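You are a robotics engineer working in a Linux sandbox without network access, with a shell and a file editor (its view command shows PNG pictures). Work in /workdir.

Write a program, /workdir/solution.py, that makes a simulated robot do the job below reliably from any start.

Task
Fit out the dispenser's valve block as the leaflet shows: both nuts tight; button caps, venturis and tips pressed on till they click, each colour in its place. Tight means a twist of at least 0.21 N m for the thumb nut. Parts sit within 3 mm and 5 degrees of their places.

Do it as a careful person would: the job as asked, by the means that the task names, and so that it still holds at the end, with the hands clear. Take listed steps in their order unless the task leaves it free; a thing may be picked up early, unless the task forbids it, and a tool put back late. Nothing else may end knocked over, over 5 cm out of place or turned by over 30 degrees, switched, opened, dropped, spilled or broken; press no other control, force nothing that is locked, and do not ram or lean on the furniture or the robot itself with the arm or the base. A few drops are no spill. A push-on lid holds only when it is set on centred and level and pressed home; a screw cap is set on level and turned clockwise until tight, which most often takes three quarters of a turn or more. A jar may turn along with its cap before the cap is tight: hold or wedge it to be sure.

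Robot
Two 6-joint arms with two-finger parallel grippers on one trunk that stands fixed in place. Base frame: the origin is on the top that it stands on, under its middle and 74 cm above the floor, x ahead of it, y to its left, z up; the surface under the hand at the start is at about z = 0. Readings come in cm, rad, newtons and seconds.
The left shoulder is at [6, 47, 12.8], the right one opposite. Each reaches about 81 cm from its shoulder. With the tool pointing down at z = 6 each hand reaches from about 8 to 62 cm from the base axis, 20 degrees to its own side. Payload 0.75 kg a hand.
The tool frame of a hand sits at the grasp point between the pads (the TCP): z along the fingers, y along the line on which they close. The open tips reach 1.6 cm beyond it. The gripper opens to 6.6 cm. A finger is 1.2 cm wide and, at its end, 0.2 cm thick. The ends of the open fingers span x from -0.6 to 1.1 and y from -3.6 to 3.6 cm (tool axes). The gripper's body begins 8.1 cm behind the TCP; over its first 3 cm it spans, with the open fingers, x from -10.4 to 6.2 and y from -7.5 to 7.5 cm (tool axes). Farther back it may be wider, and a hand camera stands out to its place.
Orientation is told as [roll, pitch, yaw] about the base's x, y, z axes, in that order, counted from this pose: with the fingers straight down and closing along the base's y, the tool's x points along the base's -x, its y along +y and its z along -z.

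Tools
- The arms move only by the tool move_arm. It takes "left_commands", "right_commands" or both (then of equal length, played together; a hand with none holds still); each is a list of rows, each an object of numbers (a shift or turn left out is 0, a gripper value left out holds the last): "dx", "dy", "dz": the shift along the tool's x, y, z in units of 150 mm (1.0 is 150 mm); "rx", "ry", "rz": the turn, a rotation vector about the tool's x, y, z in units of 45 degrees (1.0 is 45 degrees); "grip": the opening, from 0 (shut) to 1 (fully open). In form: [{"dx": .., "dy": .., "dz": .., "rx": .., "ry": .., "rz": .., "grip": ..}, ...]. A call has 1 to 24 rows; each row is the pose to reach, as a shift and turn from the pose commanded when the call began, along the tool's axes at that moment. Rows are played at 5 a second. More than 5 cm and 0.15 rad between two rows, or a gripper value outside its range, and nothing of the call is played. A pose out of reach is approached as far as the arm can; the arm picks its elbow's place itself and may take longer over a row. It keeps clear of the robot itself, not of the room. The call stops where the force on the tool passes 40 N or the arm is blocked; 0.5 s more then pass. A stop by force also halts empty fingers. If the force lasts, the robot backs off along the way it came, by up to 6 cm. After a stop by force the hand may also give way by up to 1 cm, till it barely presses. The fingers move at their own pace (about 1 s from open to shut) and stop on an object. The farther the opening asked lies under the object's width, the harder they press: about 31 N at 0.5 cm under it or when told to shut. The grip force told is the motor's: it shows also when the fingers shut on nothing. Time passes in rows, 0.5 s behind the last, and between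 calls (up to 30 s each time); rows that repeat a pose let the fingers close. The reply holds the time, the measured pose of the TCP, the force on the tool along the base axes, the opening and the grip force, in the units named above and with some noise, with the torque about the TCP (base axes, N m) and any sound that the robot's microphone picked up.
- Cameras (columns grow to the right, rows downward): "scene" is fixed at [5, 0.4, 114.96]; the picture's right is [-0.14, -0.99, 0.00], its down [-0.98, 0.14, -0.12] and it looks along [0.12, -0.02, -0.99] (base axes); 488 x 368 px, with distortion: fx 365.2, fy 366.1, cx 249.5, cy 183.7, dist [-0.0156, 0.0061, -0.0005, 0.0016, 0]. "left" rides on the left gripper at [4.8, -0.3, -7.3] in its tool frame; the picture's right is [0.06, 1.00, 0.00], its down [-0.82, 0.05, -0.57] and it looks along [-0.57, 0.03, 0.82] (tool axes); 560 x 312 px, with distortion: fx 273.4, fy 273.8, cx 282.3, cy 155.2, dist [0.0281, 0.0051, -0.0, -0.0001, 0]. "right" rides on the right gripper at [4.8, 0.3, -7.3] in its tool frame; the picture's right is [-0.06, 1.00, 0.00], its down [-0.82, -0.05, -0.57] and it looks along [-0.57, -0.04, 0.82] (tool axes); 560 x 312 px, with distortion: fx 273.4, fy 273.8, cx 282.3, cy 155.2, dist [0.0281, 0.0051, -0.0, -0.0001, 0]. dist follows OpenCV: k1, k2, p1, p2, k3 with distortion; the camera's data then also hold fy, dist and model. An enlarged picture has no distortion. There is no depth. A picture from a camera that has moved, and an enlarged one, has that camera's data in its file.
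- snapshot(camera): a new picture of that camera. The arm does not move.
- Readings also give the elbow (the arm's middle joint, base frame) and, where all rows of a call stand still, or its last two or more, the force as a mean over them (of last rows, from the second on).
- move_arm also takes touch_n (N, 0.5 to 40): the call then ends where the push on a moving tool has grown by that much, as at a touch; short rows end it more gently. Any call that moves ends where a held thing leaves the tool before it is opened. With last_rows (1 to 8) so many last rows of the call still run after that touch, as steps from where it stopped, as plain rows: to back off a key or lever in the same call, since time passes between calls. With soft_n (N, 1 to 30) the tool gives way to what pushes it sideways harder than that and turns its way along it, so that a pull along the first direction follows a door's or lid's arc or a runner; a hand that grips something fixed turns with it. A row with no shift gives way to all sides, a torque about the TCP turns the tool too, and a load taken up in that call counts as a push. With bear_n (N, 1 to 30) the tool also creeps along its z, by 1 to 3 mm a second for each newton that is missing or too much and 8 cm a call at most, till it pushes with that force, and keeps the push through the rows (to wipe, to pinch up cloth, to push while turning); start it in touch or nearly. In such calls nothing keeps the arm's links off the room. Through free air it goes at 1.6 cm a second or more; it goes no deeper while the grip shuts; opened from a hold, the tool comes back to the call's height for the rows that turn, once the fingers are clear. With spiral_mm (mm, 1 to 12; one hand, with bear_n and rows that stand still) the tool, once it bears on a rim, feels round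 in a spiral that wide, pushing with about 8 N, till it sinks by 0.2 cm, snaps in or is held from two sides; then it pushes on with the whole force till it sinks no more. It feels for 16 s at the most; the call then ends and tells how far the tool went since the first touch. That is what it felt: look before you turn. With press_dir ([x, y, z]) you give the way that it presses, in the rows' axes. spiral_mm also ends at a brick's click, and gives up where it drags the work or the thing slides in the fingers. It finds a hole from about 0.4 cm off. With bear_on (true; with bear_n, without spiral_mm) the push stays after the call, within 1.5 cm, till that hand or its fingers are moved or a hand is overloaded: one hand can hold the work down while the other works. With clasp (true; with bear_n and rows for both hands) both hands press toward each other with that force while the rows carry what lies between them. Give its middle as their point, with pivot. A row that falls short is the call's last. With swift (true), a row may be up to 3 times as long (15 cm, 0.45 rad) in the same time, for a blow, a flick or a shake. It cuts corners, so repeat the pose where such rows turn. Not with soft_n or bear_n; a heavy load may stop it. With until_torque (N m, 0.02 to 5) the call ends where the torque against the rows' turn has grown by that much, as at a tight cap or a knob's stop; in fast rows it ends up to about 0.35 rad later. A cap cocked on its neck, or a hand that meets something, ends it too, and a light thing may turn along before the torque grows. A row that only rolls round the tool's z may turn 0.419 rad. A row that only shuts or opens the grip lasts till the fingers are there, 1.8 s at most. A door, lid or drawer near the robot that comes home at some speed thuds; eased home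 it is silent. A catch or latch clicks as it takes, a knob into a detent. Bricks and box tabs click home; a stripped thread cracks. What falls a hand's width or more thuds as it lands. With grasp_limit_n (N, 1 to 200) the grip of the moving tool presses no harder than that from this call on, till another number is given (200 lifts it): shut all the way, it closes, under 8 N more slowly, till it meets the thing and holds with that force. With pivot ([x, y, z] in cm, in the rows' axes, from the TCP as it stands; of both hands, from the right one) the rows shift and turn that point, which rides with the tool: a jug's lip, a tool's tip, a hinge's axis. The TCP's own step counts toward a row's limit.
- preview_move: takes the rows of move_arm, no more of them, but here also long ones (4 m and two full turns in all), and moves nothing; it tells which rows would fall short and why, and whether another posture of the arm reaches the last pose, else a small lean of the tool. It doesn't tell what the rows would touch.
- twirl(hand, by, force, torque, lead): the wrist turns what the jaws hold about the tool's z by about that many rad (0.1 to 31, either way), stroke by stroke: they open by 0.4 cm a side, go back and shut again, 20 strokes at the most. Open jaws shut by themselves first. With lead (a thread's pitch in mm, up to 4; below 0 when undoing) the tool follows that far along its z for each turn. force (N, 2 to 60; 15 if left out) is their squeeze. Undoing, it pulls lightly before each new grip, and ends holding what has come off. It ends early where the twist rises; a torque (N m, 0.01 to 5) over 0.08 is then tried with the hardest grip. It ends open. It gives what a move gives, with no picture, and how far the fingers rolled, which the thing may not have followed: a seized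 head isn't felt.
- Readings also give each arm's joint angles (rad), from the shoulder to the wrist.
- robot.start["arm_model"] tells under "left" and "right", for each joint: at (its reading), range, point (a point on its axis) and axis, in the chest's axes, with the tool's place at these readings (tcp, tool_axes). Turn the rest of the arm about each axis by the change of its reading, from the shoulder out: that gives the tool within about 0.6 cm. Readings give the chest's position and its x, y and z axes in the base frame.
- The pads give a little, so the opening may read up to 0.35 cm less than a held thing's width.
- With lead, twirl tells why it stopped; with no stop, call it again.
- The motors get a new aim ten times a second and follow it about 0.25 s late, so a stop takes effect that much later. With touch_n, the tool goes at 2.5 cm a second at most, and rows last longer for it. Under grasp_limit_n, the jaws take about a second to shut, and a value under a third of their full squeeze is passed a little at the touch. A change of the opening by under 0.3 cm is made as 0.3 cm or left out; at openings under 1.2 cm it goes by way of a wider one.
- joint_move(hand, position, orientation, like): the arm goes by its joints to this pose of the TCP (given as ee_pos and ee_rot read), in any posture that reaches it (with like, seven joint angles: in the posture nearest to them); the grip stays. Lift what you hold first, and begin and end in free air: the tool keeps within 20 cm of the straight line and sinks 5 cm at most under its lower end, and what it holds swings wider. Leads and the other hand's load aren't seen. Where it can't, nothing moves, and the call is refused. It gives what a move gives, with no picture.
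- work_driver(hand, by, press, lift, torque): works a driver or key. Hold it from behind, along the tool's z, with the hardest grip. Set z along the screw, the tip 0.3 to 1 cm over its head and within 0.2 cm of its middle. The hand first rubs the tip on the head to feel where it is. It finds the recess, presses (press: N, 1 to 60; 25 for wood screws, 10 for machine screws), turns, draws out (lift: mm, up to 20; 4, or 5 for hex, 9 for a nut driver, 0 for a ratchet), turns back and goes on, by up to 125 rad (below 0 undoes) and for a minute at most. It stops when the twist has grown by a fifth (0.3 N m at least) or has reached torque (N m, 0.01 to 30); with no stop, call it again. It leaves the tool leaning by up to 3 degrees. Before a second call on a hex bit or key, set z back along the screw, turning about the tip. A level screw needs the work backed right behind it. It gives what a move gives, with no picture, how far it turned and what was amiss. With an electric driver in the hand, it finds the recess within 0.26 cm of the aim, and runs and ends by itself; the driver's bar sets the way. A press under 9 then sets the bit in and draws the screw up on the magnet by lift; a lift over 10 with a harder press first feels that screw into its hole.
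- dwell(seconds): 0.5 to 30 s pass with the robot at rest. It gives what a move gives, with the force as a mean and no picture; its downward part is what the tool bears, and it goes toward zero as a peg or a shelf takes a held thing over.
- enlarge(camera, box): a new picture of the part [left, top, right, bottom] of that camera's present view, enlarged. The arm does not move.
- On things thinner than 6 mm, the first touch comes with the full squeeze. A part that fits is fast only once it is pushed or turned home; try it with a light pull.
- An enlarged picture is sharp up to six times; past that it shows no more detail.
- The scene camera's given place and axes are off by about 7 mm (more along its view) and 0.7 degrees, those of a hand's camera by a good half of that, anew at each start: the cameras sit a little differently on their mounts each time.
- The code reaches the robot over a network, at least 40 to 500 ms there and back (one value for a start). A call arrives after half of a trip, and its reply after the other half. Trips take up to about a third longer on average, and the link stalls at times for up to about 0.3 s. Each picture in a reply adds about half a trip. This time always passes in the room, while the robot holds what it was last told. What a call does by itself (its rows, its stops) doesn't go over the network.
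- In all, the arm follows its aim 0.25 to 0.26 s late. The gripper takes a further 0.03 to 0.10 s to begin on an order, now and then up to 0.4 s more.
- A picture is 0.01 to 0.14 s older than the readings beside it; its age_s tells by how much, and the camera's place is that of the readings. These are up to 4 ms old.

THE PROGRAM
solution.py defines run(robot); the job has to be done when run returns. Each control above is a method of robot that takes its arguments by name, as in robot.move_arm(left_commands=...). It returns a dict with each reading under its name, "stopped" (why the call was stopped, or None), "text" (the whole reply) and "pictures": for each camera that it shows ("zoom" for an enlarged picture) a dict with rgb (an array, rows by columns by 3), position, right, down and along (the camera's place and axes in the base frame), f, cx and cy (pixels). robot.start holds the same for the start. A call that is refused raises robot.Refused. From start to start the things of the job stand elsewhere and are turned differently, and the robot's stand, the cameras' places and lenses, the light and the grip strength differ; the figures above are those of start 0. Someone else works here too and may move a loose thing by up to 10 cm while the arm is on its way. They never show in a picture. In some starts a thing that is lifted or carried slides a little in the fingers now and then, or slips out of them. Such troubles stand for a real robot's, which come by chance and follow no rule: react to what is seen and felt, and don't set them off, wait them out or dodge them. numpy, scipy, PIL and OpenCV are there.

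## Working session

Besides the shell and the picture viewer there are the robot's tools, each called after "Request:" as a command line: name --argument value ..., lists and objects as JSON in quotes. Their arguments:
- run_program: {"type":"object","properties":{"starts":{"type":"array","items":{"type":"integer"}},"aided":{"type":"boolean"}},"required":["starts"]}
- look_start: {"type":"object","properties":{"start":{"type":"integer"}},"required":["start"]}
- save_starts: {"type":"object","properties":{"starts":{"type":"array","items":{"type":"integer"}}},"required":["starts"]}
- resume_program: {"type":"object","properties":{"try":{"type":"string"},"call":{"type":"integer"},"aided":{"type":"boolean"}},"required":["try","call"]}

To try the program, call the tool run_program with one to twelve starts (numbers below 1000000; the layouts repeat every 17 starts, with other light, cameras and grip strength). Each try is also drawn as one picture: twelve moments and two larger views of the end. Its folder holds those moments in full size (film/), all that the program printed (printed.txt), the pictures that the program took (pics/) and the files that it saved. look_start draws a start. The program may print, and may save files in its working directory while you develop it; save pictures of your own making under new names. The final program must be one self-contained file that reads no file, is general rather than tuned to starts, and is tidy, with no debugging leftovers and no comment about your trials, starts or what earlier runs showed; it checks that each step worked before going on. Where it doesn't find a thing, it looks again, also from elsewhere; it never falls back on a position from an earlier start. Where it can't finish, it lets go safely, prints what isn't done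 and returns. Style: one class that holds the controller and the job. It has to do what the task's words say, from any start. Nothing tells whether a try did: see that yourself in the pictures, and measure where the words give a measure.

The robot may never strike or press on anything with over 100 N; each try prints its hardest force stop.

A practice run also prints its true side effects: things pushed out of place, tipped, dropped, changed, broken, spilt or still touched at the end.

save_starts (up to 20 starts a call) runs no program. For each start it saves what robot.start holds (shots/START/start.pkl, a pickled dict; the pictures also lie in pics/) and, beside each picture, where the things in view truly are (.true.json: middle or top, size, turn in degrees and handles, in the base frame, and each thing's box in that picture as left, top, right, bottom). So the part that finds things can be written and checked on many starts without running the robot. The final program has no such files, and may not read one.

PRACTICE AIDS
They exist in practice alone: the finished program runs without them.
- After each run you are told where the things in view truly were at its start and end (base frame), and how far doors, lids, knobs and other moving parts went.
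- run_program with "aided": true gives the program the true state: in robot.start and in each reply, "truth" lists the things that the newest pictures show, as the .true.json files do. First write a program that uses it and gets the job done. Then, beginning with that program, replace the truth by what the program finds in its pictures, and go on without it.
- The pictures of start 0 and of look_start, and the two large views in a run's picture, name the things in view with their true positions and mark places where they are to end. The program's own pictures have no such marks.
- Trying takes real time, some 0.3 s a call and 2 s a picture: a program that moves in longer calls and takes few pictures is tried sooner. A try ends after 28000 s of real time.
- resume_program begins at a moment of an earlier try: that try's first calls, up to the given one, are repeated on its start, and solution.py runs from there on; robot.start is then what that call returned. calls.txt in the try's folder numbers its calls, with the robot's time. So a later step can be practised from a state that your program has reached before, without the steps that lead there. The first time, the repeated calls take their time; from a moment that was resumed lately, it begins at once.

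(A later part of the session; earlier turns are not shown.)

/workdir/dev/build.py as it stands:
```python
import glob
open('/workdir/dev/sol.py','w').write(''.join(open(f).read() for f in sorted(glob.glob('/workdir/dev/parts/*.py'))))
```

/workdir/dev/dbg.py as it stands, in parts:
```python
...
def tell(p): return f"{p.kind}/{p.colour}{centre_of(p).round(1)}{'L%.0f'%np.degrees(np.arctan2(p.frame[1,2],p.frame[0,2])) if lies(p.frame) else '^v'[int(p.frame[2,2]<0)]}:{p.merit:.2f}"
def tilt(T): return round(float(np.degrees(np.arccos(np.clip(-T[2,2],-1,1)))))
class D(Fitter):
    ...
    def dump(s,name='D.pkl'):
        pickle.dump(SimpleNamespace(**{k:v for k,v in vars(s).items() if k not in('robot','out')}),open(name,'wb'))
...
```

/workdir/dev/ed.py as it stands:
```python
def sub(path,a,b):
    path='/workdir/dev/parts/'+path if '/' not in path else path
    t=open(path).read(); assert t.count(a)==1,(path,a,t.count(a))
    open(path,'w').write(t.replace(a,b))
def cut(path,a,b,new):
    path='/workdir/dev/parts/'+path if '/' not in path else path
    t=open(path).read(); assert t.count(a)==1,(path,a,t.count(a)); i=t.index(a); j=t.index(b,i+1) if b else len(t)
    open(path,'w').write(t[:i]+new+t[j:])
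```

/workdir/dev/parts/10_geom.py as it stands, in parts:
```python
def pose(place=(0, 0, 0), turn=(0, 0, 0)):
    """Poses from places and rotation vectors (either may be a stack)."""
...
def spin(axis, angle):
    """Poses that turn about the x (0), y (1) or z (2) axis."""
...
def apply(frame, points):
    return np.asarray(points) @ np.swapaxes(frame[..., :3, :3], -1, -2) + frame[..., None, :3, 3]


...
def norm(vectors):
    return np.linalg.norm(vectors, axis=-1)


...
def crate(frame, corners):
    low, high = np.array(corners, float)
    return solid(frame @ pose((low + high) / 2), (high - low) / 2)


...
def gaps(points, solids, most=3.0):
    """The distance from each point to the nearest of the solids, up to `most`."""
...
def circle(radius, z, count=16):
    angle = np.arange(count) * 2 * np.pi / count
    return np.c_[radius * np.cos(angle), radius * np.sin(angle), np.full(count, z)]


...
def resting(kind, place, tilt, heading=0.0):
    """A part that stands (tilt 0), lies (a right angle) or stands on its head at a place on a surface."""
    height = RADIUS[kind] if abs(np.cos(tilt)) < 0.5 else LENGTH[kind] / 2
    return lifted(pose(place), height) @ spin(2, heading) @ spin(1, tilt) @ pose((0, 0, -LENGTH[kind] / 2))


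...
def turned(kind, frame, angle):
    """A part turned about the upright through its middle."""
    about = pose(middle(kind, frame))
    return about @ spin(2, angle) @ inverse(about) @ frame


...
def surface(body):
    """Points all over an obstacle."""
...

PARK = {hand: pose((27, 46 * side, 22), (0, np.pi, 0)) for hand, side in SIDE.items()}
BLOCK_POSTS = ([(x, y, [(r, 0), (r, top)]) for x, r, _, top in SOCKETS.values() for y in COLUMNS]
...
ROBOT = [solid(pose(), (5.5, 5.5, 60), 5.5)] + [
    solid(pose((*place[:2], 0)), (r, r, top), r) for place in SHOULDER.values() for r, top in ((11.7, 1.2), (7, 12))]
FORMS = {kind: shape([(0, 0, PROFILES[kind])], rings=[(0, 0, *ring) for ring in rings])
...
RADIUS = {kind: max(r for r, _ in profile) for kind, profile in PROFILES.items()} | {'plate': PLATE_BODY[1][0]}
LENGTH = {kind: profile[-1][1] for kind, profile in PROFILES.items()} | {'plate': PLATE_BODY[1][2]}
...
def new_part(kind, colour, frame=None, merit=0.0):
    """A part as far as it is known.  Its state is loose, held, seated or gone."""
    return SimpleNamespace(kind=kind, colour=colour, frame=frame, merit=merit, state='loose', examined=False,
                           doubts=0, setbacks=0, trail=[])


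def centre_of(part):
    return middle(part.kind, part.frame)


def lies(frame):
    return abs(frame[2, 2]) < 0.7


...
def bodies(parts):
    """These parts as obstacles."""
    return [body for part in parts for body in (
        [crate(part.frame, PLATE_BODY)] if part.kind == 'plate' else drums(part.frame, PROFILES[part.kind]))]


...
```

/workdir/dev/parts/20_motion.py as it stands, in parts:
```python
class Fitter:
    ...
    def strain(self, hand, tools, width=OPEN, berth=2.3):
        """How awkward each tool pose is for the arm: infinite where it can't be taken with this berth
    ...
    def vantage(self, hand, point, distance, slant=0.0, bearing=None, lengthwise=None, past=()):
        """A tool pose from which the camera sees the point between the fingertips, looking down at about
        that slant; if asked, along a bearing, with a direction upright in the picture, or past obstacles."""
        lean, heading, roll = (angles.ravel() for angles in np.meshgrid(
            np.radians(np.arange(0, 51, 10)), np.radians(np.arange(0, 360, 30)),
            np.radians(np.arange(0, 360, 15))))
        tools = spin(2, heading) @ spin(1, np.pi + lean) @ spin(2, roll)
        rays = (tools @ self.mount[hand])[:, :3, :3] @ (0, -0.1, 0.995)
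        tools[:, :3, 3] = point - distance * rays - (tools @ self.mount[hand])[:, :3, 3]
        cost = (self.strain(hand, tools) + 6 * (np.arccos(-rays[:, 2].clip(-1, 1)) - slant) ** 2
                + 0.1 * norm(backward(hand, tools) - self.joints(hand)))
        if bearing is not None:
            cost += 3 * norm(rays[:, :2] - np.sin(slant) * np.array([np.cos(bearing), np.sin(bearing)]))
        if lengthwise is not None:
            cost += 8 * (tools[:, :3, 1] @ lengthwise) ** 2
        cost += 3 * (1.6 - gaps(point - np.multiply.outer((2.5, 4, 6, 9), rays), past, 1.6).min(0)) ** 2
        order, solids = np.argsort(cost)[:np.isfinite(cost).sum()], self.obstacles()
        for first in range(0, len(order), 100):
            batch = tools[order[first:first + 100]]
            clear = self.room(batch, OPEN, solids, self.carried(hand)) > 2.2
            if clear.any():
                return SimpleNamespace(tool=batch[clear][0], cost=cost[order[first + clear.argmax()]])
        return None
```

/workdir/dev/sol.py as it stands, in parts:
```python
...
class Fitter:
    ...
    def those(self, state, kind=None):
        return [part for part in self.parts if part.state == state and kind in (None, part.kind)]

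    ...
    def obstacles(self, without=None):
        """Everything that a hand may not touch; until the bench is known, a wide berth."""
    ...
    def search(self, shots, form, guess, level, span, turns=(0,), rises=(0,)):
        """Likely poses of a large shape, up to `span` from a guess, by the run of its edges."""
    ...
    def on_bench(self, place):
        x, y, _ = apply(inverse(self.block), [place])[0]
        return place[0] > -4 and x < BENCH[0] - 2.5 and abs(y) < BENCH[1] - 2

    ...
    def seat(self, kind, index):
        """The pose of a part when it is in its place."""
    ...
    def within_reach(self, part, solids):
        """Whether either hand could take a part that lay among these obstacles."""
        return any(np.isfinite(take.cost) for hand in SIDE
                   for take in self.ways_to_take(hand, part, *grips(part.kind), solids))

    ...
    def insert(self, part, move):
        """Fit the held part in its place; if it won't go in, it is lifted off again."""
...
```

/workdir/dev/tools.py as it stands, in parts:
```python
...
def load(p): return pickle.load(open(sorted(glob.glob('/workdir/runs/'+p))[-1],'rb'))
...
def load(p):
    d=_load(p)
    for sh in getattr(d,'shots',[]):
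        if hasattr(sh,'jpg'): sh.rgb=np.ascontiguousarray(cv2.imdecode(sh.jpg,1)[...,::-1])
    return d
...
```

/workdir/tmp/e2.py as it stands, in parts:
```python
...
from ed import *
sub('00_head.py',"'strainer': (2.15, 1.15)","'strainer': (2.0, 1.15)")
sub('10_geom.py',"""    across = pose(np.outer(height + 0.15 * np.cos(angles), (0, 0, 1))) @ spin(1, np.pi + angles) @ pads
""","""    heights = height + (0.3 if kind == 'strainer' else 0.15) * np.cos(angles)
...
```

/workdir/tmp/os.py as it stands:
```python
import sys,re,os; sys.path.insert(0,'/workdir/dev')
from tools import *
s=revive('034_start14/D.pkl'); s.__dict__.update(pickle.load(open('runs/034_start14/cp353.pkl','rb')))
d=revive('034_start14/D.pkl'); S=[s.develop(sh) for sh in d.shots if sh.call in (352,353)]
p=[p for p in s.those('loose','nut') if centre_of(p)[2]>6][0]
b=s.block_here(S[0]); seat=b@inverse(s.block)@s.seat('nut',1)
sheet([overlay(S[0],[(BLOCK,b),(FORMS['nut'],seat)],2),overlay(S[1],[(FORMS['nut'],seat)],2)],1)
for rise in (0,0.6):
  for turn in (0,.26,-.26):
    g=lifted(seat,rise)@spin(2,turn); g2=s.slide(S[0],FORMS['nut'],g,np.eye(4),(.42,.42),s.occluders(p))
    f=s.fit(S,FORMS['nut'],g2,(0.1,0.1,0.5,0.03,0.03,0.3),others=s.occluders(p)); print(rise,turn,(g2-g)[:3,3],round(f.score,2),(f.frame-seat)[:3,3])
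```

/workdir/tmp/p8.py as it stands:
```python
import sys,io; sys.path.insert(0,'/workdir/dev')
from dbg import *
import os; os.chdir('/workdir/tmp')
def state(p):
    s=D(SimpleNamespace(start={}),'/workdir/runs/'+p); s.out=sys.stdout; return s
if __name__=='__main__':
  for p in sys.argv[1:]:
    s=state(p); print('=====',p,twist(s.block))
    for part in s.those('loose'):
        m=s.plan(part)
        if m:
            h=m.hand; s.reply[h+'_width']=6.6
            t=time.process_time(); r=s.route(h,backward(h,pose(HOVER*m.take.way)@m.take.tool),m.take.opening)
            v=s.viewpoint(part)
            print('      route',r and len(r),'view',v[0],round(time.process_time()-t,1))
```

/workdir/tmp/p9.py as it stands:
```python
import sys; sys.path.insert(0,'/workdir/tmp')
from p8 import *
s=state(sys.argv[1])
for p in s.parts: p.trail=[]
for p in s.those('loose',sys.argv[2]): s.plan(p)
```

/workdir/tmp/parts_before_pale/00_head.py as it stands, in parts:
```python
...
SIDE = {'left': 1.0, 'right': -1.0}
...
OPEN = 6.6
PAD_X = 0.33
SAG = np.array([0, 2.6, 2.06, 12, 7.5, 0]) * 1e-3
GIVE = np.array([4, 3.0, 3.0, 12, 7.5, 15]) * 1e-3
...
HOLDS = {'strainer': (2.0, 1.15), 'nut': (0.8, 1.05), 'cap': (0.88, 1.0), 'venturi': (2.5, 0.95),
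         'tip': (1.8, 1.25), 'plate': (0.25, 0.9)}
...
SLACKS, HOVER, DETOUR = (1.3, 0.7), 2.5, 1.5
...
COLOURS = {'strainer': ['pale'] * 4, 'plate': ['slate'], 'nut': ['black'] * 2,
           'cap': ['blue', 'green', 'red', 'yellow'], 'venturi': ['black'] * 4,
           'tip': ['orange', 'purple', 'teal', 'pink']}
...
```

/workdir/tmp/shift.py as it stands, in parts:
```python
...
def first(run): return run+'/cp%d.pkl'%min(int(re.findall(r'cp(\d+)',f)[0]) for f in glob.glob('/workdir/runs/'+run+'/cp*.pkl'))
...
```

View /workdir/tmp/a.png

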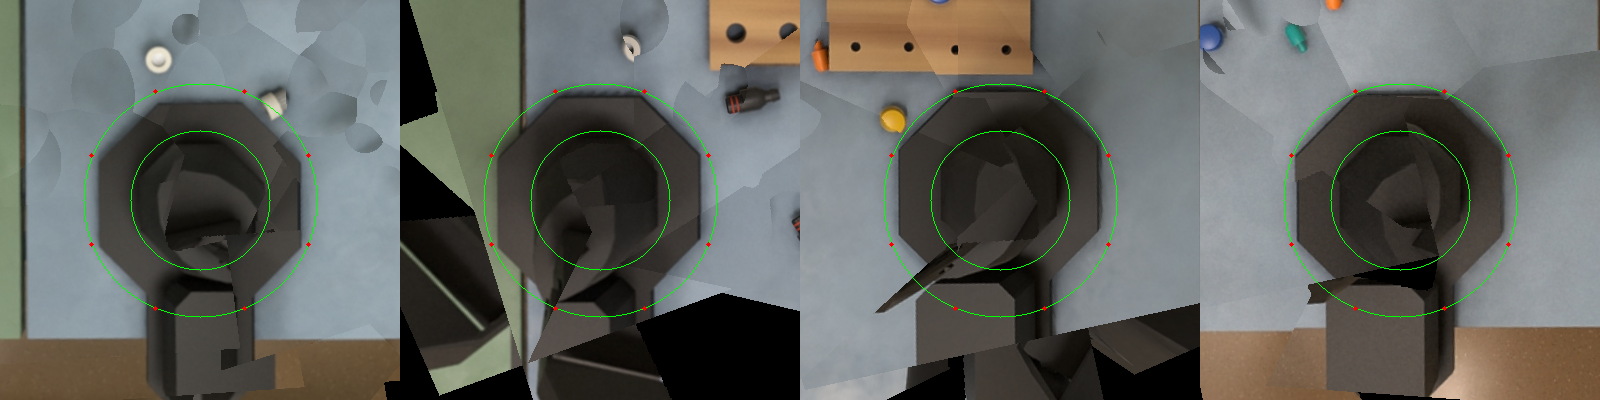

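```bash
cd /workdir && python - <<'E'
import sys; sys.path.insert(0,'dev')
from ed import *
sub('10_geom.py','((11.7, 1.2), (7, 12))','((10.8, 1.0), (7, 12))')
E
python dev/build.py; python tmp/p9.py 042_start92/cp279.pkl strainer; cat tmp/mc.py; grep -h "meet the robot" runs/04*/log.txt runs/03*/log.txt | cut -c1-330 | head -20
```

```text
[279 475] PLAN strainer/pale[15.8 39.4  1.1]L117:0.75 left 12.4 48 open 3.6 way 0 turn 0 put 46 [52.95 34.95  0.96] [-0.7  -0.7   0.14] None 1.8s
import sys; sys.path.insert(0,'/workdir/tmp')
from p8 import *
import sol,re
rng=np.random.default_rng(0)
run='037_start47'
CP={k:c for c,k in re.findall(r'\[(\d+) \d+\] STEP (\w+)\n',open(f'/workdir/runs/{run}/log.txt').read())}
def samples(kind,n):
    s=state(f'{run}/cp{CP[kind]}.pkl'); s.parts=[p for p in s.parts if p.state=='seated' or p.kind=='plate']
    base=list(s.parts); out=[]
    while len(out)<n:
        N=len(COLOURS[kind]); order=rng.permutation(N); k=rng.integers(N)
        s.parts=base+[new_part(kind,'x',s.seat(kind,i)) for i in order[:k]]
        for p in s.parts[len(base):]: p.state='seated'
        fixed=s.scenery(); seat=apply(inverse(s.block),[s.seat(kind,order[k])[:3,3]])[0]
        for _ in range(200):
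            at=np.r_[seat[:2]+rng.normal(0,3,2),0]
            if not(-8<at[0]<4.4 and abs(at[1])<16): continue
            way=(LYING[kind],rng.uniform(0,6.28)) if kind in('strainer','venturi','tip') or rng.random()<0.3 else (np.pi*rng.integers(2),0)
            F=resting(kind,apply(s.block,[at])[0],*way)
            pts=np.vstack([circle(r,z,12) for r,z in np.vstack([np.linspace(a,b,4) for a,b in zip(PROFILES[kind],PROFILES[kind][1:])])])
            g=gaps(apply(lifted(F,0.6),pts),fixed).min()
            if 0<g<0.25 or g>0 and rng.random()<0.2: out.append((list(s.parts),F)); break
    return s,out
if __name__=='__main__':
  for kind in ('strainer','nut','cap','venturi','tip'):
    s,S=samples(kind,40); ok=[]
    for parts,F in S:
        p=new_part(kind,COLOURS[kind][0],F); s.parts=parts+[p]; ok.append(s.within_reach(p,s.obstacles(p)))
    print(kind,np.mean(ok),[tuple(apply(inverse(s.block),[middle(kind,F)])[0][:2].round(1).tolist()) for o,(_,F) in zip(ok,S) if not o][:12],flush=True)
[648 1376] TEXT move_arm None left hand out of reach, approached as far as the arm can: row 9 (row 9: the arm would meet the robot's body; short by 2.8 cm and 0.017 rad)
[350 696] TEXT move_arm None right hand out of reach, approached as far as the arm can: row 12 (row 12: the arm would meet the robot's body; short by 0.6 cm and 0.0 rad)
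[512 1024] TEXT move_arm None right hand out of reach, approached as far as the arm can: row 9 (row 9: the arm would meet the robot's body; short by 0.4 cm and 0.0 rad)
[374 691] TEXT move_arm None right hand out of reach, approached as far as the arm can: row 9 (row 9: the arm would meet the robot's body; short by 1.9 cm and 0.0 rad)
[568 1038] TEXT move_arm None right hand out of reach, approached as far as the arm can: row 15 (row 15: the arm would meet the robot's body; short by 1.0 cm and 0.0 rad)
[745 1358] TEXT move_arm None left hand out of reach, approached as far as the arm can: row 11 (row 11: the arm would meet the robot's body; short by 3.0 cm and 0.0 rad)
[335 621] TEXT move_arm None right hand out of reach, approached as far as the arm can: row 10 (row 10: the arm would meet the robot's body; short by 3.3 cm and 0.0 rad)
[485 896] TEXT move_arm None right hand out of reach, approached as far as the arm can: row 18 (row 18: the arm would meet the robot's body; short by 0.4 cm and 0.0 rad)
[488 900] TEXT move_arm None right hand out of reach, approached as far as the arm can: row 1 (row 1: the arm would meet the robot's body; short by 0.4 cm and 0.035 rad)
[491 903] TEXT move_arm None right hand out of reach, approached as far as the arm can: row 4 (row 4: the arm would meet the robot's body; short by 0.8 cm and 0.035 rad)
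[303 644] TEXT move_arm None left hand out of reach, approached as far as the arm can: row 1 (row 1: the arm would meet the robot's body; short by 0.8 cm and 0.017 rad)
[304 645] TEXT move_arm None left hand out of reach, approached as far as the arm can: row 1 (row 1: the arm would meet the robot's body; short by 1.5 cm and 0.017 rad)
[306 647] TEXT move_arm None left hand out of reach, approached as far as the arm can: row 1 (row 1: the arm would meet the robot's body; short by 2.0 cm and 0.017 rad)
[307 648] TEXT move_arm None left hand out of reach, approached as far as the arm can: row 1 (row 1: the arm would meet the robot's body; short by 1.3 cm and 0.017 rad)
[309 651] TEXT move_arm None left hand out of reach, approached as far as the arm can: row 1 (row 1: the arm would meet the robot's body; short by 1.6 cm and 0.017 rad)
[310 652] TEXT move_arm None left hand out of reach, approached as far as the arm can: row 1 (row 1: the arm would meet the robot's body; short by 1.4 cm and 0.017 rad)
[933 2112] TEXT move_arm None right hand out of reach, approached as far as the arm can: row 22 (row 22: the arm would meet the robot's body; short by 0.0 cm and 0.052 rad)
[1098 2484] TEXT move_arm None right hand out of reach, approached as far as the arm can: row 24 (row 24: the arm would meet the robot's body; short by 0.6 cm and 0.0 rad)
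[613 1170] TEXT move_arm None left hand out of reach, approached as far as the arm can: row 11 (row 11: the arm would meet the robot's body; short by 2.9 cm and 0.0 rad)
```

```bash
cd /workdir && cat > tmp/slips.py <<'E'
import glob,re,numpy as np
n=0;runs=0
for d in sorted(glob.glob('/workdir/runs/03[3479]_*')+glob.glob('/workdir/runs/04*')):
    try: L=open(d+'/log.txt').read().splitlines()
    except FileNotFoundError: continue
    runs+=1; take=None
    for i,l in enumerate(L):
        if '] take held' in l: take=True
        elif 'let go' in l or 'take loose' in l: take=False
        m=re.search(r'\[(\d+) \d+\] LOOK FOR (\w+)/(\w+)\[[^\]]*\]\S* \[([^\]]*)\]',l)
        if m and take:
            take=False; at=np.array(m[4].split(),float); got=None
            for k in L[i+1:]:
                g=re.search(r'(?:\+ \[.*?|SEARCH found .*?)'+m[2]+r'/\w+\[([^\]]*)\](\S)',k)
                if g: got=np.array(g[1].split(),float); break
                if 'LOOK end' in k: break
            n+=1; print(d[-12:].strip('/'),m[1],m[2],at.round(0),*((got.round(0),g[2],round(np.linalg.norm((got-at)[:2]))) if got is not None else ['?']))
print(n,runs)
E
python tmp/slips.py
```

```text
037_start44 224 strainer [23.  7. 14.] [13.  5.  1.] L 10
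037_start44 921 tip [ 15. -13.   4.] [ 13. -11.   1.] L 2
037_start44 1157 tip [24. 11. 15.] [40. 17.  1.] L 17
037_start50 930 tip [45. 19.  4.] [48. 22.  1.] L 4
037_start54 154 strainer [28.  9. 16.] [26. 12.  1.] ^ 4
039_start63 124 strainer [53. 23. 15.] [56. 30.  1.] ^ 7
039_start64 806 tip [44.  5.  4.] [46.  6.  1.] L 2
039_start70 767 venturi [15. 20.  4.] [17. 22.  1.] L 3
040_start68 862 venturi [26. -9. 14.] [ 17. -16.   1.] L 11
042_start92 208 strainer [17. 21. 16.] [16. 39.  1.] ^ 19
042_start93 190 strainer [13.  5. 15.] [20. 14.  1.] ^ 11
042_start93 537 cap [ 26. -41.   6.] [ 27. -41.   3.] ^ 1
042_start96 341 nut [14. -2.  3.] [14. -2.  1.] ^ 0
042_start99 501 cap [ 39. -30.  16.] [ 38. -37.   3.] L 8
14 65
```

```bash
cd /workdir && cat > tmp/mc2.py <<'E'
"""parts that roll over the table till they meet something: share without any grip, by what they met"""
import sys,collections; sys.path.insert(0,'/workdir/tmp')
from p8 import *
import re
def cloud(kind): return np.vstack([circle(r,z,12) for r,z in np.vstack([np.linspace(a,b,4) for a,b in zip(PROFILES[kind],PROFILES[kind][1:])])])
def samples(run,kind,n,rng):
    CP={k:c for c,k in re.findall(r'\[(\d+) \d+\] STEP (\w+)\n',open(f'/workdir/runs/{run}/log.txt').read())}
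    s=state(f'{run}/cp{CP[kind]}.pkl'); starts=[centre_of(p) for p in s.those('loose',kind)]; s.parts=[p for p in s.parts if p.state=='seated' or p.kind=='plate']
    G={'trunk':ROBOT[:1],'foot':ROBOT[1:],'block':[crate(s.block,c) for c in (BLOCK_BODY,*BLOCK_LUGS)],'board':[crate(b,BOARD_BODY) for b in s.boards],
       'rests':[crate(s.rests,c) for c in RESTS]+bodies(s.those('loose','plate')),'easel':[crate(s.leaflet@spin(1,LEAFLET_LEAN),EASEL)]}
    A=sum(G.values(),[]); P=cloud(kind); out=[]
    while len(out)<n:
        a=starts[rng.integers(len(starts))]; b=s.seat(kind,rng.integers(len(COLOURS[kind])))[:3,3]; at=(a+rng.random()*(b-a))*(1,1,0)+np.r_[rng.normal(0,2,2),0]
        h=rng.uniform(0,6.28); way=np.array([np.cos(h),np.sin(h),0]); far=rng.exponential(9)
        st=(LYING[kind],h+np.pi/2+np.pi*rng.integers(2)) if kind in('strainer','venturi','tip') or rng.random()<0.3 else (np.pi*rng.integers(2),0)
        F=resting(kind,at,*st); hit='free'
        if gaps(apply(F,P),A).min()<0.05: continue
        for k in range(int(far/0.15)):
            N=pose(0.15*way)@F
            if gaps(apply(N,P),A).min()<0.05:
                hit=min(G,key=lambda g:gaps(apply(N,P),G[g]).min())
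                if lies(F) and rng.random()<0.5:
                    for _ in range(40):
                        C=[pose(d*way)@turned(kind,F,t) for t in(-0.08,0.08,0) for d in (0.03,)]; C=[c for c in C if gaps(apply(c,P),A).min()>=0.05]
                        if not C: break
                        F=C[0]
                break
            F=N
        out.append((hit,F))
    return s,out
if __name__=='__main__':
  rng=np.random.default_rng(int(sys.argv[1]))
  for run in sys.argv[2:]:
    for kind in ('strainer','nut','cap','venturi','tip'):
        s,S=samples(run,kind,50,rng); base=list(s.parts); T=collections.Counter(); B=collections.defaultdict(list)
        for hit,F in S:
            p=new_part(kind,COLOURS[kind][0],F); s.parts=base+[p]; T[hit]+=1
            if not s.within_reach(p,s.obstacles(p)): B[hit].append(tell(p).split('/')[1].split(':')[0].lstrip('abcdefghijklmnopqrstuvwxyz'))
        print(run,kind,dict(T),dict(B),flush=True)
E
(python tmp/mc2.py 1 042_start93 042_start95 > tmp/s1.txt 2>&1 &  python tmp/mc2.py 2 042_start101 042_start100 > tmp/s2.txt 2>&1; wait); sed 's/  */ /g' tmp/s1.txt tmp/s2.txt | cut -c1-420
```

```text
042_start93 strainer {'free': 29, 'rests': 4, 'board': 11, 'block': 6} {'free': ['[9.9 6.8 1.2]L31', '[6.9 5.1 1.2]L-36', '[11.3 4.5 1.2]L178', '[8.9 6.1 1.2]L-22'], 'block': ['[11.6 8.9 1.2]L-91', '[11.6 7.9 1.2]L101', '[27.4 6.9 1.2]L82'], 'rests': ['[29.3 6.6 1.2]L-20']}
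042_start93 nut {'block': 4, 'free': 33, 'board': 11, 'rests': 2} {'block': ['[ 24.9 -24.2 1.4]L-31'], 'free': ['[ 69.8 -61. 0.8]^']}
042_start93 cap {'board': 10, 'block': 11, 'free': 25, 'easel': 3, 'rests': 1} {'free': ['[-16. -31.9 1.3]L98', '[ 0.5 -8.2 0.9]^'], 'block': ['[ 22.9 -24.2 0.9]^']}
042_start93 venturi {'free': 34, 'block': 8, 'foot': 1, 'rests': 2, 'board': 3, 'easel': 2} {'board': ['[18. 30.3 1.1]L-74'], 'free': ['[11.3 8.2 1.1]L-83', '[-3.4 22.8 1.1]L-98', '[9.7 1.2 1.1]L45'], 'block': ['[15.2 11.4 1.1]L-178', '[11.6 11.1 1.1]L-171']}
042_start93 tip {'block': 12, 'free': 24, 'board': 9, 'easel': 2, 'rests': 1, 'trunk': 1, 'foot': 1} {'block': ['[ 12.1 -16.2 0.8]L91', '[11.8 -9.3 0.8]L-80', '[ 16.8 -24.4 0.8]L-34', '[11.2 -4.3 0.8]L17', '[ 21.8 -25. 0.8]L-97', '[ 16.7 -24.9 0.8]L-32'], 'free': ['[ 7.5 -10.3 0.8]L-105', '[ 8. -17.6 0.8]L41', '[ 10.7 -14.6 0.8]L140', '[ 10.9 -10.3 0.8]L3'], 'easel': ['[ 44.3 -27.7 0.8]L122'], 'board': ['[ 27.8 -29. 
042_start95 strainer {'free': 34, 'rests': 6, 'easel': 3, 'block': 4, 'trunk': 1, 'board': 2} {'free': ['[74.2 39.1 1.2]L-49', '[69.7 19.1 1.2]L71', '[-5.4 10.5 1.2]L91'], 'rests': ['[48. -1.7 1.2]L-79'], 'block': ['[21. 8.6 1.2]L99']}
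042_start95 nut {'free': 32, 'easel': 1, 'board': 8, 'block': 8, 'foot': 1} {'block': ['[ 31.9 -24.1 0.8]^']}
042_start95 cap {'board': 9, 'block': 6, 'free': 32, 'easel': 1, 'rests': 2} {}
042_start95 venturi {'free': 40, 'rests': 4, 'easel': 2, 'block': 1, 'board': 3} {'board': ['[41.9 15. 1.1]L163']}
042_start95 tip {'block': 12, 'easel': 2, 'free': 31, 'board': 2, 'rests': 3} {'block': ['[ 21.5 -19.9 0.8]L110', '[ 37.3 -20.3 0.8]L-129', '[ 36.8 -10.9 0.8]L-78', '[ 31.3 -25. 0.8]L75']}
042_start101 strainer {'board': 8, 'block': 7, 'easel': 3, 'free': 30, 'rests': 2} {}
042_start101 nut {'free': 20, 'block': 15, 'board': 5, 'rests': 10} {'block': ['[ 26.5 -14.5 1.4]L150']}
042_start101 cap {'free': 36, 'board': 7, 'block': 5, 'easel': 2} {'easel': ['[ 72.4 -17.6 1.3]L91']}
042_start101 venturi {'free': 35, 'block': 5, 'board': 7, 'easel': 2, 'foot': 1} {}
042_start101 tip {'board': 11, 'rests': 1, 'free': 29, 'block': 8, 'foot': 1} {'board': ['[ 35.7 -39.9 0.8]L-14', '[ 32.8 -18.1 0.8]L0', '[ 33.7 -40.3 0.8]L150'], 'free': ['[ 33.5 -18.1 0.8]L-1']}
042_start100 strainer {'free': 34, 'rests': 6, 'board': 5, 'block': 4, 'foot': 1} {'free': ['[38.8 -3. 1.2]L-105'], 'board': ['[33. 20. 1.2]L-10'], 'rests': ['[39.1 -1. 1.2]L-93', '[37.4 7.7 1.2]L9'], 'block': ['[36.9 10. 1.2]L119']}
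042_start100 nut {'board': 6, 'block': 13, 'free': 25, 'easel': 2, 'rests': 4} {}
042_start100 cap {'block': 18, 'free': 23, 'board': 6, 'easel': 1, 'rests': 2} {'block': ['[ 31.4 -19.1 0.9]v']}
042_start100 venturi {'block': 7, 'free': 33, 'board': 6, 'easel': 3, 'trunk': 1} {'block': ['[26.5 18.5 1.1]L-133'], 'free': ['[-10.1 22.1 1.1]L86', '[44.9 27.5 1.1]L-73']}
042_start100 tip {'block': 12, 'easel': 2, 'free': 29, 'board': 5, 'rests': 2} {'block': ['[ 22.6 -18.9 0.8]L17', '[ 21. -12.7 0.8]L-92', '[ 24.1 -18.9 0.8]L-31']}
```

```bash
cd /workdir && python - <<'E'
import sys; sys.path.insert(0,'dev')
from ed import *
sub('10_geom.py','''PARK = {hand''','''def attitudes():
    """Tool poses at the origin that point down or lean, every way round, and the lean of each."""
    lean, heading, roll = (np.radians(angles.ravel()) for angles in np.meshgrid(
        np.arange(0, 51, 10), np.arange(0, 360, 30), np.arange(0, 360, 15)))
    return spin(2, heading) @ spin(1, np.pi + lean) @ spin(2, roll), lean


PARK = {hand''')
sub('20_motion.py','''        lean, heading, roll = (angles.ravel() for angles in np.meshgrid(
            np.radians(np.arange(0, 51, 10)), np.radians(np.arange(0, 360, 30)),
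            np.radians(np.arange(0, 360, 15))))
        tools = spin(2, heading) @ spin(1, np.pi + lean) @ spin(2, roll)
''','''        tools = attitudes()[0]
''')
sub('00_head.py','''PAD_X = 0.33
''','''PAD_X, FINGERTIP = 0.33, 1.63
''')
open('dev/parts/50_plan.py','a').write('''
    def ways_to_drag(self, part, solids):
        """Ways to drag a part with the shut fingertips, the easiest first.  They bear on its top: on a part
        that would roll, a little behind it."""
        points, axis = np.vstack([surface(body) for body in bodies([part])]) + (0, 0, 0.3), part.frame[:3, 2]
        turns, lean = attitudes()
        drags, steps = [], np.arange(13) * 0.5
        for way in circle(1, 0, 12):
            room = gaps(points + np.multiply.outer(steps, way)[:, None], solids, 0.1).min(1)
            length = steps[np.cumprod(room > min(room[0], 0) - 0.1).sum() - 1]
            if lies(part.frame):
                behind = -0.6 * (way - axis * (way @ axis))
                touch = apply(part.frame, [(0, 0, HOLDS[part.kind][0])])[0]
                touch += RADIUS[part.kind] * np.r_[behind[:2], np.sqrt(1 - behind @ behind)]
            else:
                touch = centre_of(part) - 0.3 * way + (0, 0, LENGTH[part.kind] / 2)
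            tools = pose(touch) @ turns @ pose((-PAD_X, 0, -FINGERTIP))
            for hand, shift in itertools.product(SIDE, np.outer([run for run in (1.5, 3, 6) if run <= length], way)):
                path = pose([(0, 0, HOVER), (0, 0, -0.3), shift / 2, shift, shift + (0, 0, HOVER)])[:, None] @ tools
                cost = self.strain(hand, path, 0, 0).max(0) + lean ** 2 + 3 * tools[:, 2, 0] ** 2
                cost += (tools[:, :3, 0] @ way) ** 2 + abs(way @ axis) * norm(np.cross(way, axis))
                able = np.flatnonzero(np.isfinite(cost))
                if len(able):
                    room = self.room(path[:, able], 0, solids, most=0.5).min(0)
                    cost = np.where(room > 0.06, cost[able] + 6 * (0.5 - room) ** 2, np.inf)
                    drags.append(SimpleNamespace(hand=hand, cost=cost.min() - 0.15 * norm(shift), shift=shift,
                                                 tool=tools[able[cost.argmin()]]))
        return sorted((drag for drag in drags if np.isfinite(drag.cost)), key=lambda drag: drag.cost)
''')
E
python dev/build.py; cat > tmp/mc3.py <<'E'
import sys; sys.path.insert(0,'/workdir/tmp')
from mc2 import *
import mc,os
def cases(seed,runs):
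    f=f'/workdir/tmp/none{seed}.pkl'
    if not os.path.exists(f):
        rng=np.random.default_rng(seed); out=[]
        for run in runs:
            for kind in ('strainer','nut','cap','venturi','tip'):
                if run=='block': s,S=mc.samples(kind,25); S=[('on',F,parts) for parts,F in S]
                else: s,S=samples(run,kind,50,rng); S=[(h,F,list(s.parts)) for h,F in S]
                for hit,F,parts in S:
                    p=new_part(kind,COLOURS[kind][-1],F); s.parts=parts+[p]
                    if s.on_bench(centre_of(p)) and not s.within_reach(p,s.obstacles(p)): out.append((run,hit,copy.deepcopy(s.state())))
        pickle.dump(out,open(f,'wb'))
    return pickle.load(open(f,'rb'))
if __name__=='__main__':
  for run,hit,st in cases(int(sys.argv[1]),sys.argv[2:]):
    s=D(SimpleNamespace(start={}),st); p=s.parts[-1]; solids=s.obstacles(p); t=time.process_time(); W=s.ways_to_drag(p,solids); t1=time.process_time()-t; best=None
    for k,w in enumerate(W):
        if s.within_reach(new_part(p.kind,p.colour,pose(w.shift)@p.frame),solids): best=w; break
    print(run[-3:],hit,tell(p).split(':')[0],len(W),*((k,best.hand,round(best.cost,1),best.shift[:2].round(1),'tilt',tilt(best.tool)) if best else ['NONE']),f'{t1:.0f}s {time.process_time()-t:.0f}s',flush=True)
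E
(timeout 570 python tmp/mc3.py 1 042_start93 042_start95 > tmp/s1.txt 2>&1 &  timeout 570 python tmp/mc3.py 2 042_start101 042_start100 block > tmp/s2.txt 2>&1; wait); sed 's/  */ /g' tmp/s1.txt tmp/s2.txt | cut -c1-200
```

```text
t93 free strainer/pale[9.9 6.8 1.2]L31 13 0 left 0.9 [0. 6.] tilt 20 2s 2s
t93 free strainer/pale[6.9 5.1 1.2]L-36 22 0 left 0.8 [3. 5.2] tilt 50 1s 1s
t93 free strainer/pale[11.3 4.5 1.2]L178 5 0 left 1.8 [0. 6.] tilt 30 1s 1s
t93 free strainer/pale[8.9 6.1 1.2]L-22 21 0 left 0.5 [0. 6.] tilt 30 2s 2s
t93 block strainer/pale[11.6 8.9 1.2]L-91 0 NONE 2s 2s
t93 block strainer/pale[11.6 7.9 1.2]L101 0 NONE 1s 1s
t93 block strainer/pale[27.4 6.9 1.2]L82 26 0 left -0.6 [0. 6.] tilt 10 4s 4s
t93 rests strainer/pale[29.3 6.6 1.2]L-20 26 0 left -0.6 [0. 6.] tilt 10 4s 4s
t93 block nut/black[ 24.9 -24.2 1.4]L-31 15 0 right -0.7 [ 5.2 -3. ] tilt 20 6s 7s
t93 free cap/yellow[ 0.5 -8.2 0.9]^ 1 NONE 1s 1s
t93 block cap/yellow[ 22.9 -24.2 0.9]^ 10 0 right -0.6 [ 5.2 -3. ] tilt 20 6s 7s
t93 board venturi/black[18. 30.3 1.1]L-74 21 1 left -0.6 [-5.2 -3. ] tilt 10 3s 3s
t93 free venturi/black[11.3 8.2 1.1]L-83 0 NONE 2s 2s
t93 free venturi/black[-3.4 22.8 1.1]L-98 11 0 left 1.3 [3. 5.2] tilt 50 1s 1s
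t93 block venturi/black[15.2 11.4 1.1]L-178 12 0 left -0.5 [0. 6.] tilt 20 2s 2s
t93 free venturi/black[9.7 1.2 1.1]L45 7 NONE 2s 2s
t93 block venturi/black[11.6 11.1 1.1]L-171 22 0 left -0.2 [5.2 3. ] tilt 20 2s 2s
t93 block tip/pink[ 12.1 -16.2 0.8]L91 0 NONE 5s 5s
t93 block tip/pink[11.8 -9.3 0.8]L-80 0 NONE 5s 5s
t93 free tip/pink[ 7.5 -10.3 0.8]L-105 0 NONE 4s 4s
t93 block tip/pink[ 16.8 -24.4 0.8]L-34 12 0 right -0.1 [-0. -6.] tilt 10 4s 4s
t93 easel tip/pink[ 44.3 -27.7 0.8]L122 21 0 right -0.6 [-3. 5.2] tilt 20 11s 11s
t93 free tip/pink[ 8. -17.6 0.8]L41 27 0 right 0.4 [-1.3 0.7] tilt 20 4s 4s
t93 board tip/pink[ 27.8 -29. 0.8]L165 20 1 right -0.5 [6. 0.] tilt 10 8s 8s
t93 block tip/pink[11.2 -4.3 0.8]L17 0 NONE 4s 4s
t93 free tip/pink[ 10.7 -14.6 0.8]L140 0 NONE 3s 3s
t93 block tip/pink[ 21.8 -25. 0.8]L-97 11 0 right -0.0 [6. 0.] tilt 20 5s 5s
t93 board tip/pink[ 35.3 -39.5 0.8]L-126 21 0 right -0.8 [3. 5.2] tilt 0 5s 5s
t93 free tip/pink[ 10.9 -10.3 0.8]L3 0 NONE 4s 4s
t93 trunk tip/pink[6.2 1.2 0.8]L-76 0 NONE 1s 1s
t93 block tip/pink[ 16.7 -24.9 0.8]L-32 15 0 right -0.2 [-1.5 -2.6] tilt 10 5s 5s
t93 board tip/pink[ 23.3 -28.7 0.8]L-20 16 0 right -0.6 [-6. 0.] tilt 0 6s 6s
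t95 free strainer/pale[69.7 19.1 1.2]L71 20 0 left 0.4 [-5.2 3. ] tilt 40 1s 1s
t95 rests strainer/pale[48. -1.7 1.2]L-79 20 0 right -0.4 [ 3. -5.2] tilt 10 1s 1s
t95 block strainer/pale[21. 8.6 1.2]L99 24 0 left -0.6 [0. 6.] tilt 10 5s 5s
t95 block nut/black[ 31.9 -24.1 0.8]^ 11 0 right -0.8 [6. 0.] tilt 10 5s 5s
t95 board venturi/black[41.9 15. 1.1]L163 35 0 left -0.7 [-3. -5.2] tilt 0 6s 6s
t95 block tip/pink[ 21.5 -19.9 0.8]L110 17 1 right -0.1 [-0. -6.] tilt 10 12s 12s
t95 block tip/pink[ 37.3 -20.3 0.8]L-129 21 0 right -0.5 [3. 5.2] tilt 20 15s 15s
t95 block tip/pink[ 36.8 -10.9 0.8]L-78 27 2 right -0.2 [ 3. -5.2] tilt 20 18s 18s
t95 block tip/pink[ 31.3 -25. 0.8]L75 11 0 right -0.3 [6. 0.] tilt 10 7s 7s
101 block nut/black[ 26.5 -14.5 1.4]L150 12 0 right -0.7 [-3. -5.2] tilt 20 3s 3s
101 board tip/pink[ 35.7 -39.9 0.8]L-14 21 1 right -0.5 [-0. -6.] tilt 20 3s 3s
101 board tip/pink[ 32.8 -18.1 0.8]L0 11 0 right -0.4 [6. 0.] tilt 20 8s 8s
101 board tip/pink[ 33.7 -40.3 0.8]L150 21 0 right -0.9 [ 5.2 -3. ] tilt 0 3s 3s
101 free tip/pink[ 33.5 -18.1 0.8]L-1 13 0 right -0.5 [6. 0.] tilt 10 8s 9s
100 free strainer/pale[38.8 -3. 1.2]L-105 18 0 right -0.2 [-1.5 -2.6] tilt 0 4s 4s
100 board strainer/pale[33. 20. 1.2]L-10 12 0 left -0.7 [-6. 0.] tilt 0 3s 3s
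100 rests strainer/pale[39.1 -1. 1.2]L-93 22 0 right -0.3 [-0. -3.] tilt 0 4s 4s
100 block strainer/pale[36.9 10. 1.2]L119 7 NONE 2s 2s
100 rests strainer/pale[37.4 7.7 1.2]L9 4 0 left 0.2 [-0.7 1.3] tilt 0 1s 1s
100 block cap/yellow[ 31.4 -19.1 0.9]v 10 0 right -0.6 [ 5.2 -3. ] tilt 20 8s 8s
100 block venturi/black[26.5 18.5 1.1]L-133 10 0 left -0.5 [-3. 5.2] tilt 10 3s 3s
100 free venturi/black[44.9 27.5 1.1]L-73 19 0 left -0.7 [ 3. -5.2] tilt 0 5s 5s
100 block tip/pink[ 22.6 -18.9 0.8]L17 19 0 right -0.5 [-6. 0.] tilt 10 8s 8s
100 block tip/pink[ 21. -12.7 0.8]L-92 6 0 right -0.2 [-0. -6.] tilt 20 11s 11s
100 block tip/pink[ 24.1 -18.9 0.8]L-31 17 0 right -0.6 [-3. -5.2] tilt 20 8s 8s
ock on nut/black[ 29.9 -19.6 4.6]^ 0 NONE 4s 4s
ock on nut/black[28.9 5.3 4.6]^ 9 0 left 0.4 [0. 6.] tilt 30 4s 4s
ock on nut/black[29.9 5.5 4.6]v 0 NONE 4s 4s
ock on nut/black[ 29.5 -20. 4.6]^ 0 NONE 5s 5s
ock on nut/black[28.8 6.1 4.6]v 13 0 left 0.2 [0. 6.] tilt 30 5s 5s
ock on nut/black[32.2 0.9 4.6]^ 0 NONE 5s 5s
ock on nut/black[34.4 5.9 4.6]^ 5 0 left 1.7 [3. 5.2] tilt 40 7s 7s
ock on nut/black[ 34. -19.1 4.6]v 10 0 right 1.2 [ 5.2 -3. ] tilt 50 6s 6s
ock on nut/black[ 30.4 -16.2 4.6]v 0 NONE 0s 0s
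ock on nut/black[28.3 -0.4 4.6]v 17 2 right 0.2 [-1.5 0. ] tilt 20 6s 6s
ock on nut/black[28.5 5.5 5.2]L146 20 0 left -0.4 [-5.2 3. ] tilt 20 4s 4s
ock on nut/black[28.9 5.5 4.6]^ 9 0 left 0.4 [0. 6.] tilt 30 5s 5s
ock on nut/black[ 30.1 -19.6 4.6]^ 0 NONE 4s 4s
ock on cap/yellow[ 30.3 -16.2 4.8]^ 0 NONE 0s 0s
ock on cap/yellow[32.5 -6.9 4.8]v 0 NONE 5s 5s
ock on cap/yellow[28.9 -8.2 4.8]^ 5 NONE 5s 6s
ock on cap/yellow[31.9 -7.5 4.8]^ 0 NONE 4s 4s
ock on cap/yellow[30.1 -1. 4.8]v 0 NONE 4s 4s
ock on cap/yellow[ 29.3 -14.7 4.8]v 0 NONE 5s 5s
ock on cap/yellow[ 29.7 -14.1 4.8]^ 0 NONE 3s 3s
ock on cap/yellow[31.3 1.2 4.8]v 0 NONE 7s 7s
ock on cap/yellow[ 34.4 -14.1 4.8]^ 8 0 right 1.5 [ 2.6 -1.5] tilt 50 7s 7s
ock on cap/yellow[ 31.1 -18.9 4.8]v 0 NONE 4s 4s
ock on cap/yellow[28.9 -1.5 4.8]v 6 NONE 5s 5s
ock on cap/yellow[ 31.2 -11.8 4.8]^ 0 NONE 5s 5s
ock on cap/yellow[32.2 -0.8 4.8]v 0 NONE 8s 8s
ock on cap/yellow[31.5 -1.3 4.8]v 0 NONE 5s 5s
ock on cap/yellow[ 29.5 -11.9 4.8]v 0 NONE 3s 3s
ock on cap/yellow[ 30.2 -19.1 4.8]v 0 NONE 6s 6s
ock on cap/yellow[ 29. -15. 4.8]v 4 NONE 4s 4s
ock on cap/yellow[28.5 -1.2 4.8]v 6 NONE 5s 6s
ock on venturi/black[30.3 -6.2 5. ]L54 0 NONE 0s 0s
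ock on venturi/black[29.9 -5.8 5. ]L30 0 NONE 1s 1s
ock on venturi/black[ 29.9 -14.1 5. ]L-171 0 NONE 4s 4s
ock on venturi/black[ 29.2 -14.4 5. ]L2 4 1 right 1.5 [-2.6 1.5] tilt 40 4s 5s
ock on venturi/black[30.3 -5.7 5. ]L-10 0 NONE 7s 7s
ock on venturi/black[30.3 5.6 5. ]L-168 0 NONE 1s 1s
ock on venturi/black[29.4 0.5 5. ]L16 4 0 right 1.8 [-1.3 -0.7] tilt 30 6s 6s
ock on venturi/black[ 29. -12.1 5. ]L179 3 1 right 2.9 [-0.8 -1.3] tilt 50 6s 6s
ock on venturi/black[30.1 -6.7 5. ]L39 0 NONE 0s 0s
ock on venturi/black[ 30.2 -19.6 5. ]L8 0 NONE 3s 3s
ock on venturi/black[26.3 1. 5. ]L-172 22 0 left -0.6 [-6. 0.] tilt 10 5s 5s
ock on venturi/black[33.3 -0.4 5. ]L-171 0 NONE 7s 8s
ock on venturi/black[ 33.3 -13.6 5. ]L160 0 NONE 6s 6s
ock on venturi/black[26. 5.7 5. ]L-148 34 0 left -0.8 [-3. 5.2] tilt 0 5s 5s
ock on tip/pink[ 26.8 -12.1 4.6]L18 9 0 right -0.1 [-5.2 -3. ] tilt 20 7s 7s
ock on tip/pink[28.4 -7.9 4.6]L8 3 NONE 13s 13s
ock on tip/pink[ 28. -18.1 4.6]L-156 10 0 right -0.1 [-5.2 -3. ] tilt 20 8s 8s
ock on tip/pink[29. 0.9 4.6]L-138 2 NONE 10s 10s
ock on tip/pink[ 24.7 -11.8 4.6]L-32 14 0 right -0.3 [-5.2 -3. ] tilt 10 6s 7s
ock on tip/pink[26.3 -0.3 4.6]L-54 22 0 left -0.2 [-5.2 3. ] tilt 10 9s 9s
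ock on tip/pink[ 24.9 -15. 4.6]L83 8 1 right 0.1 [0. 1.5] tilt 10 3s 3s
ock on tip/pink[ 29.1 -14.6 4.6]L-140 0 NONE 6s 6s
```

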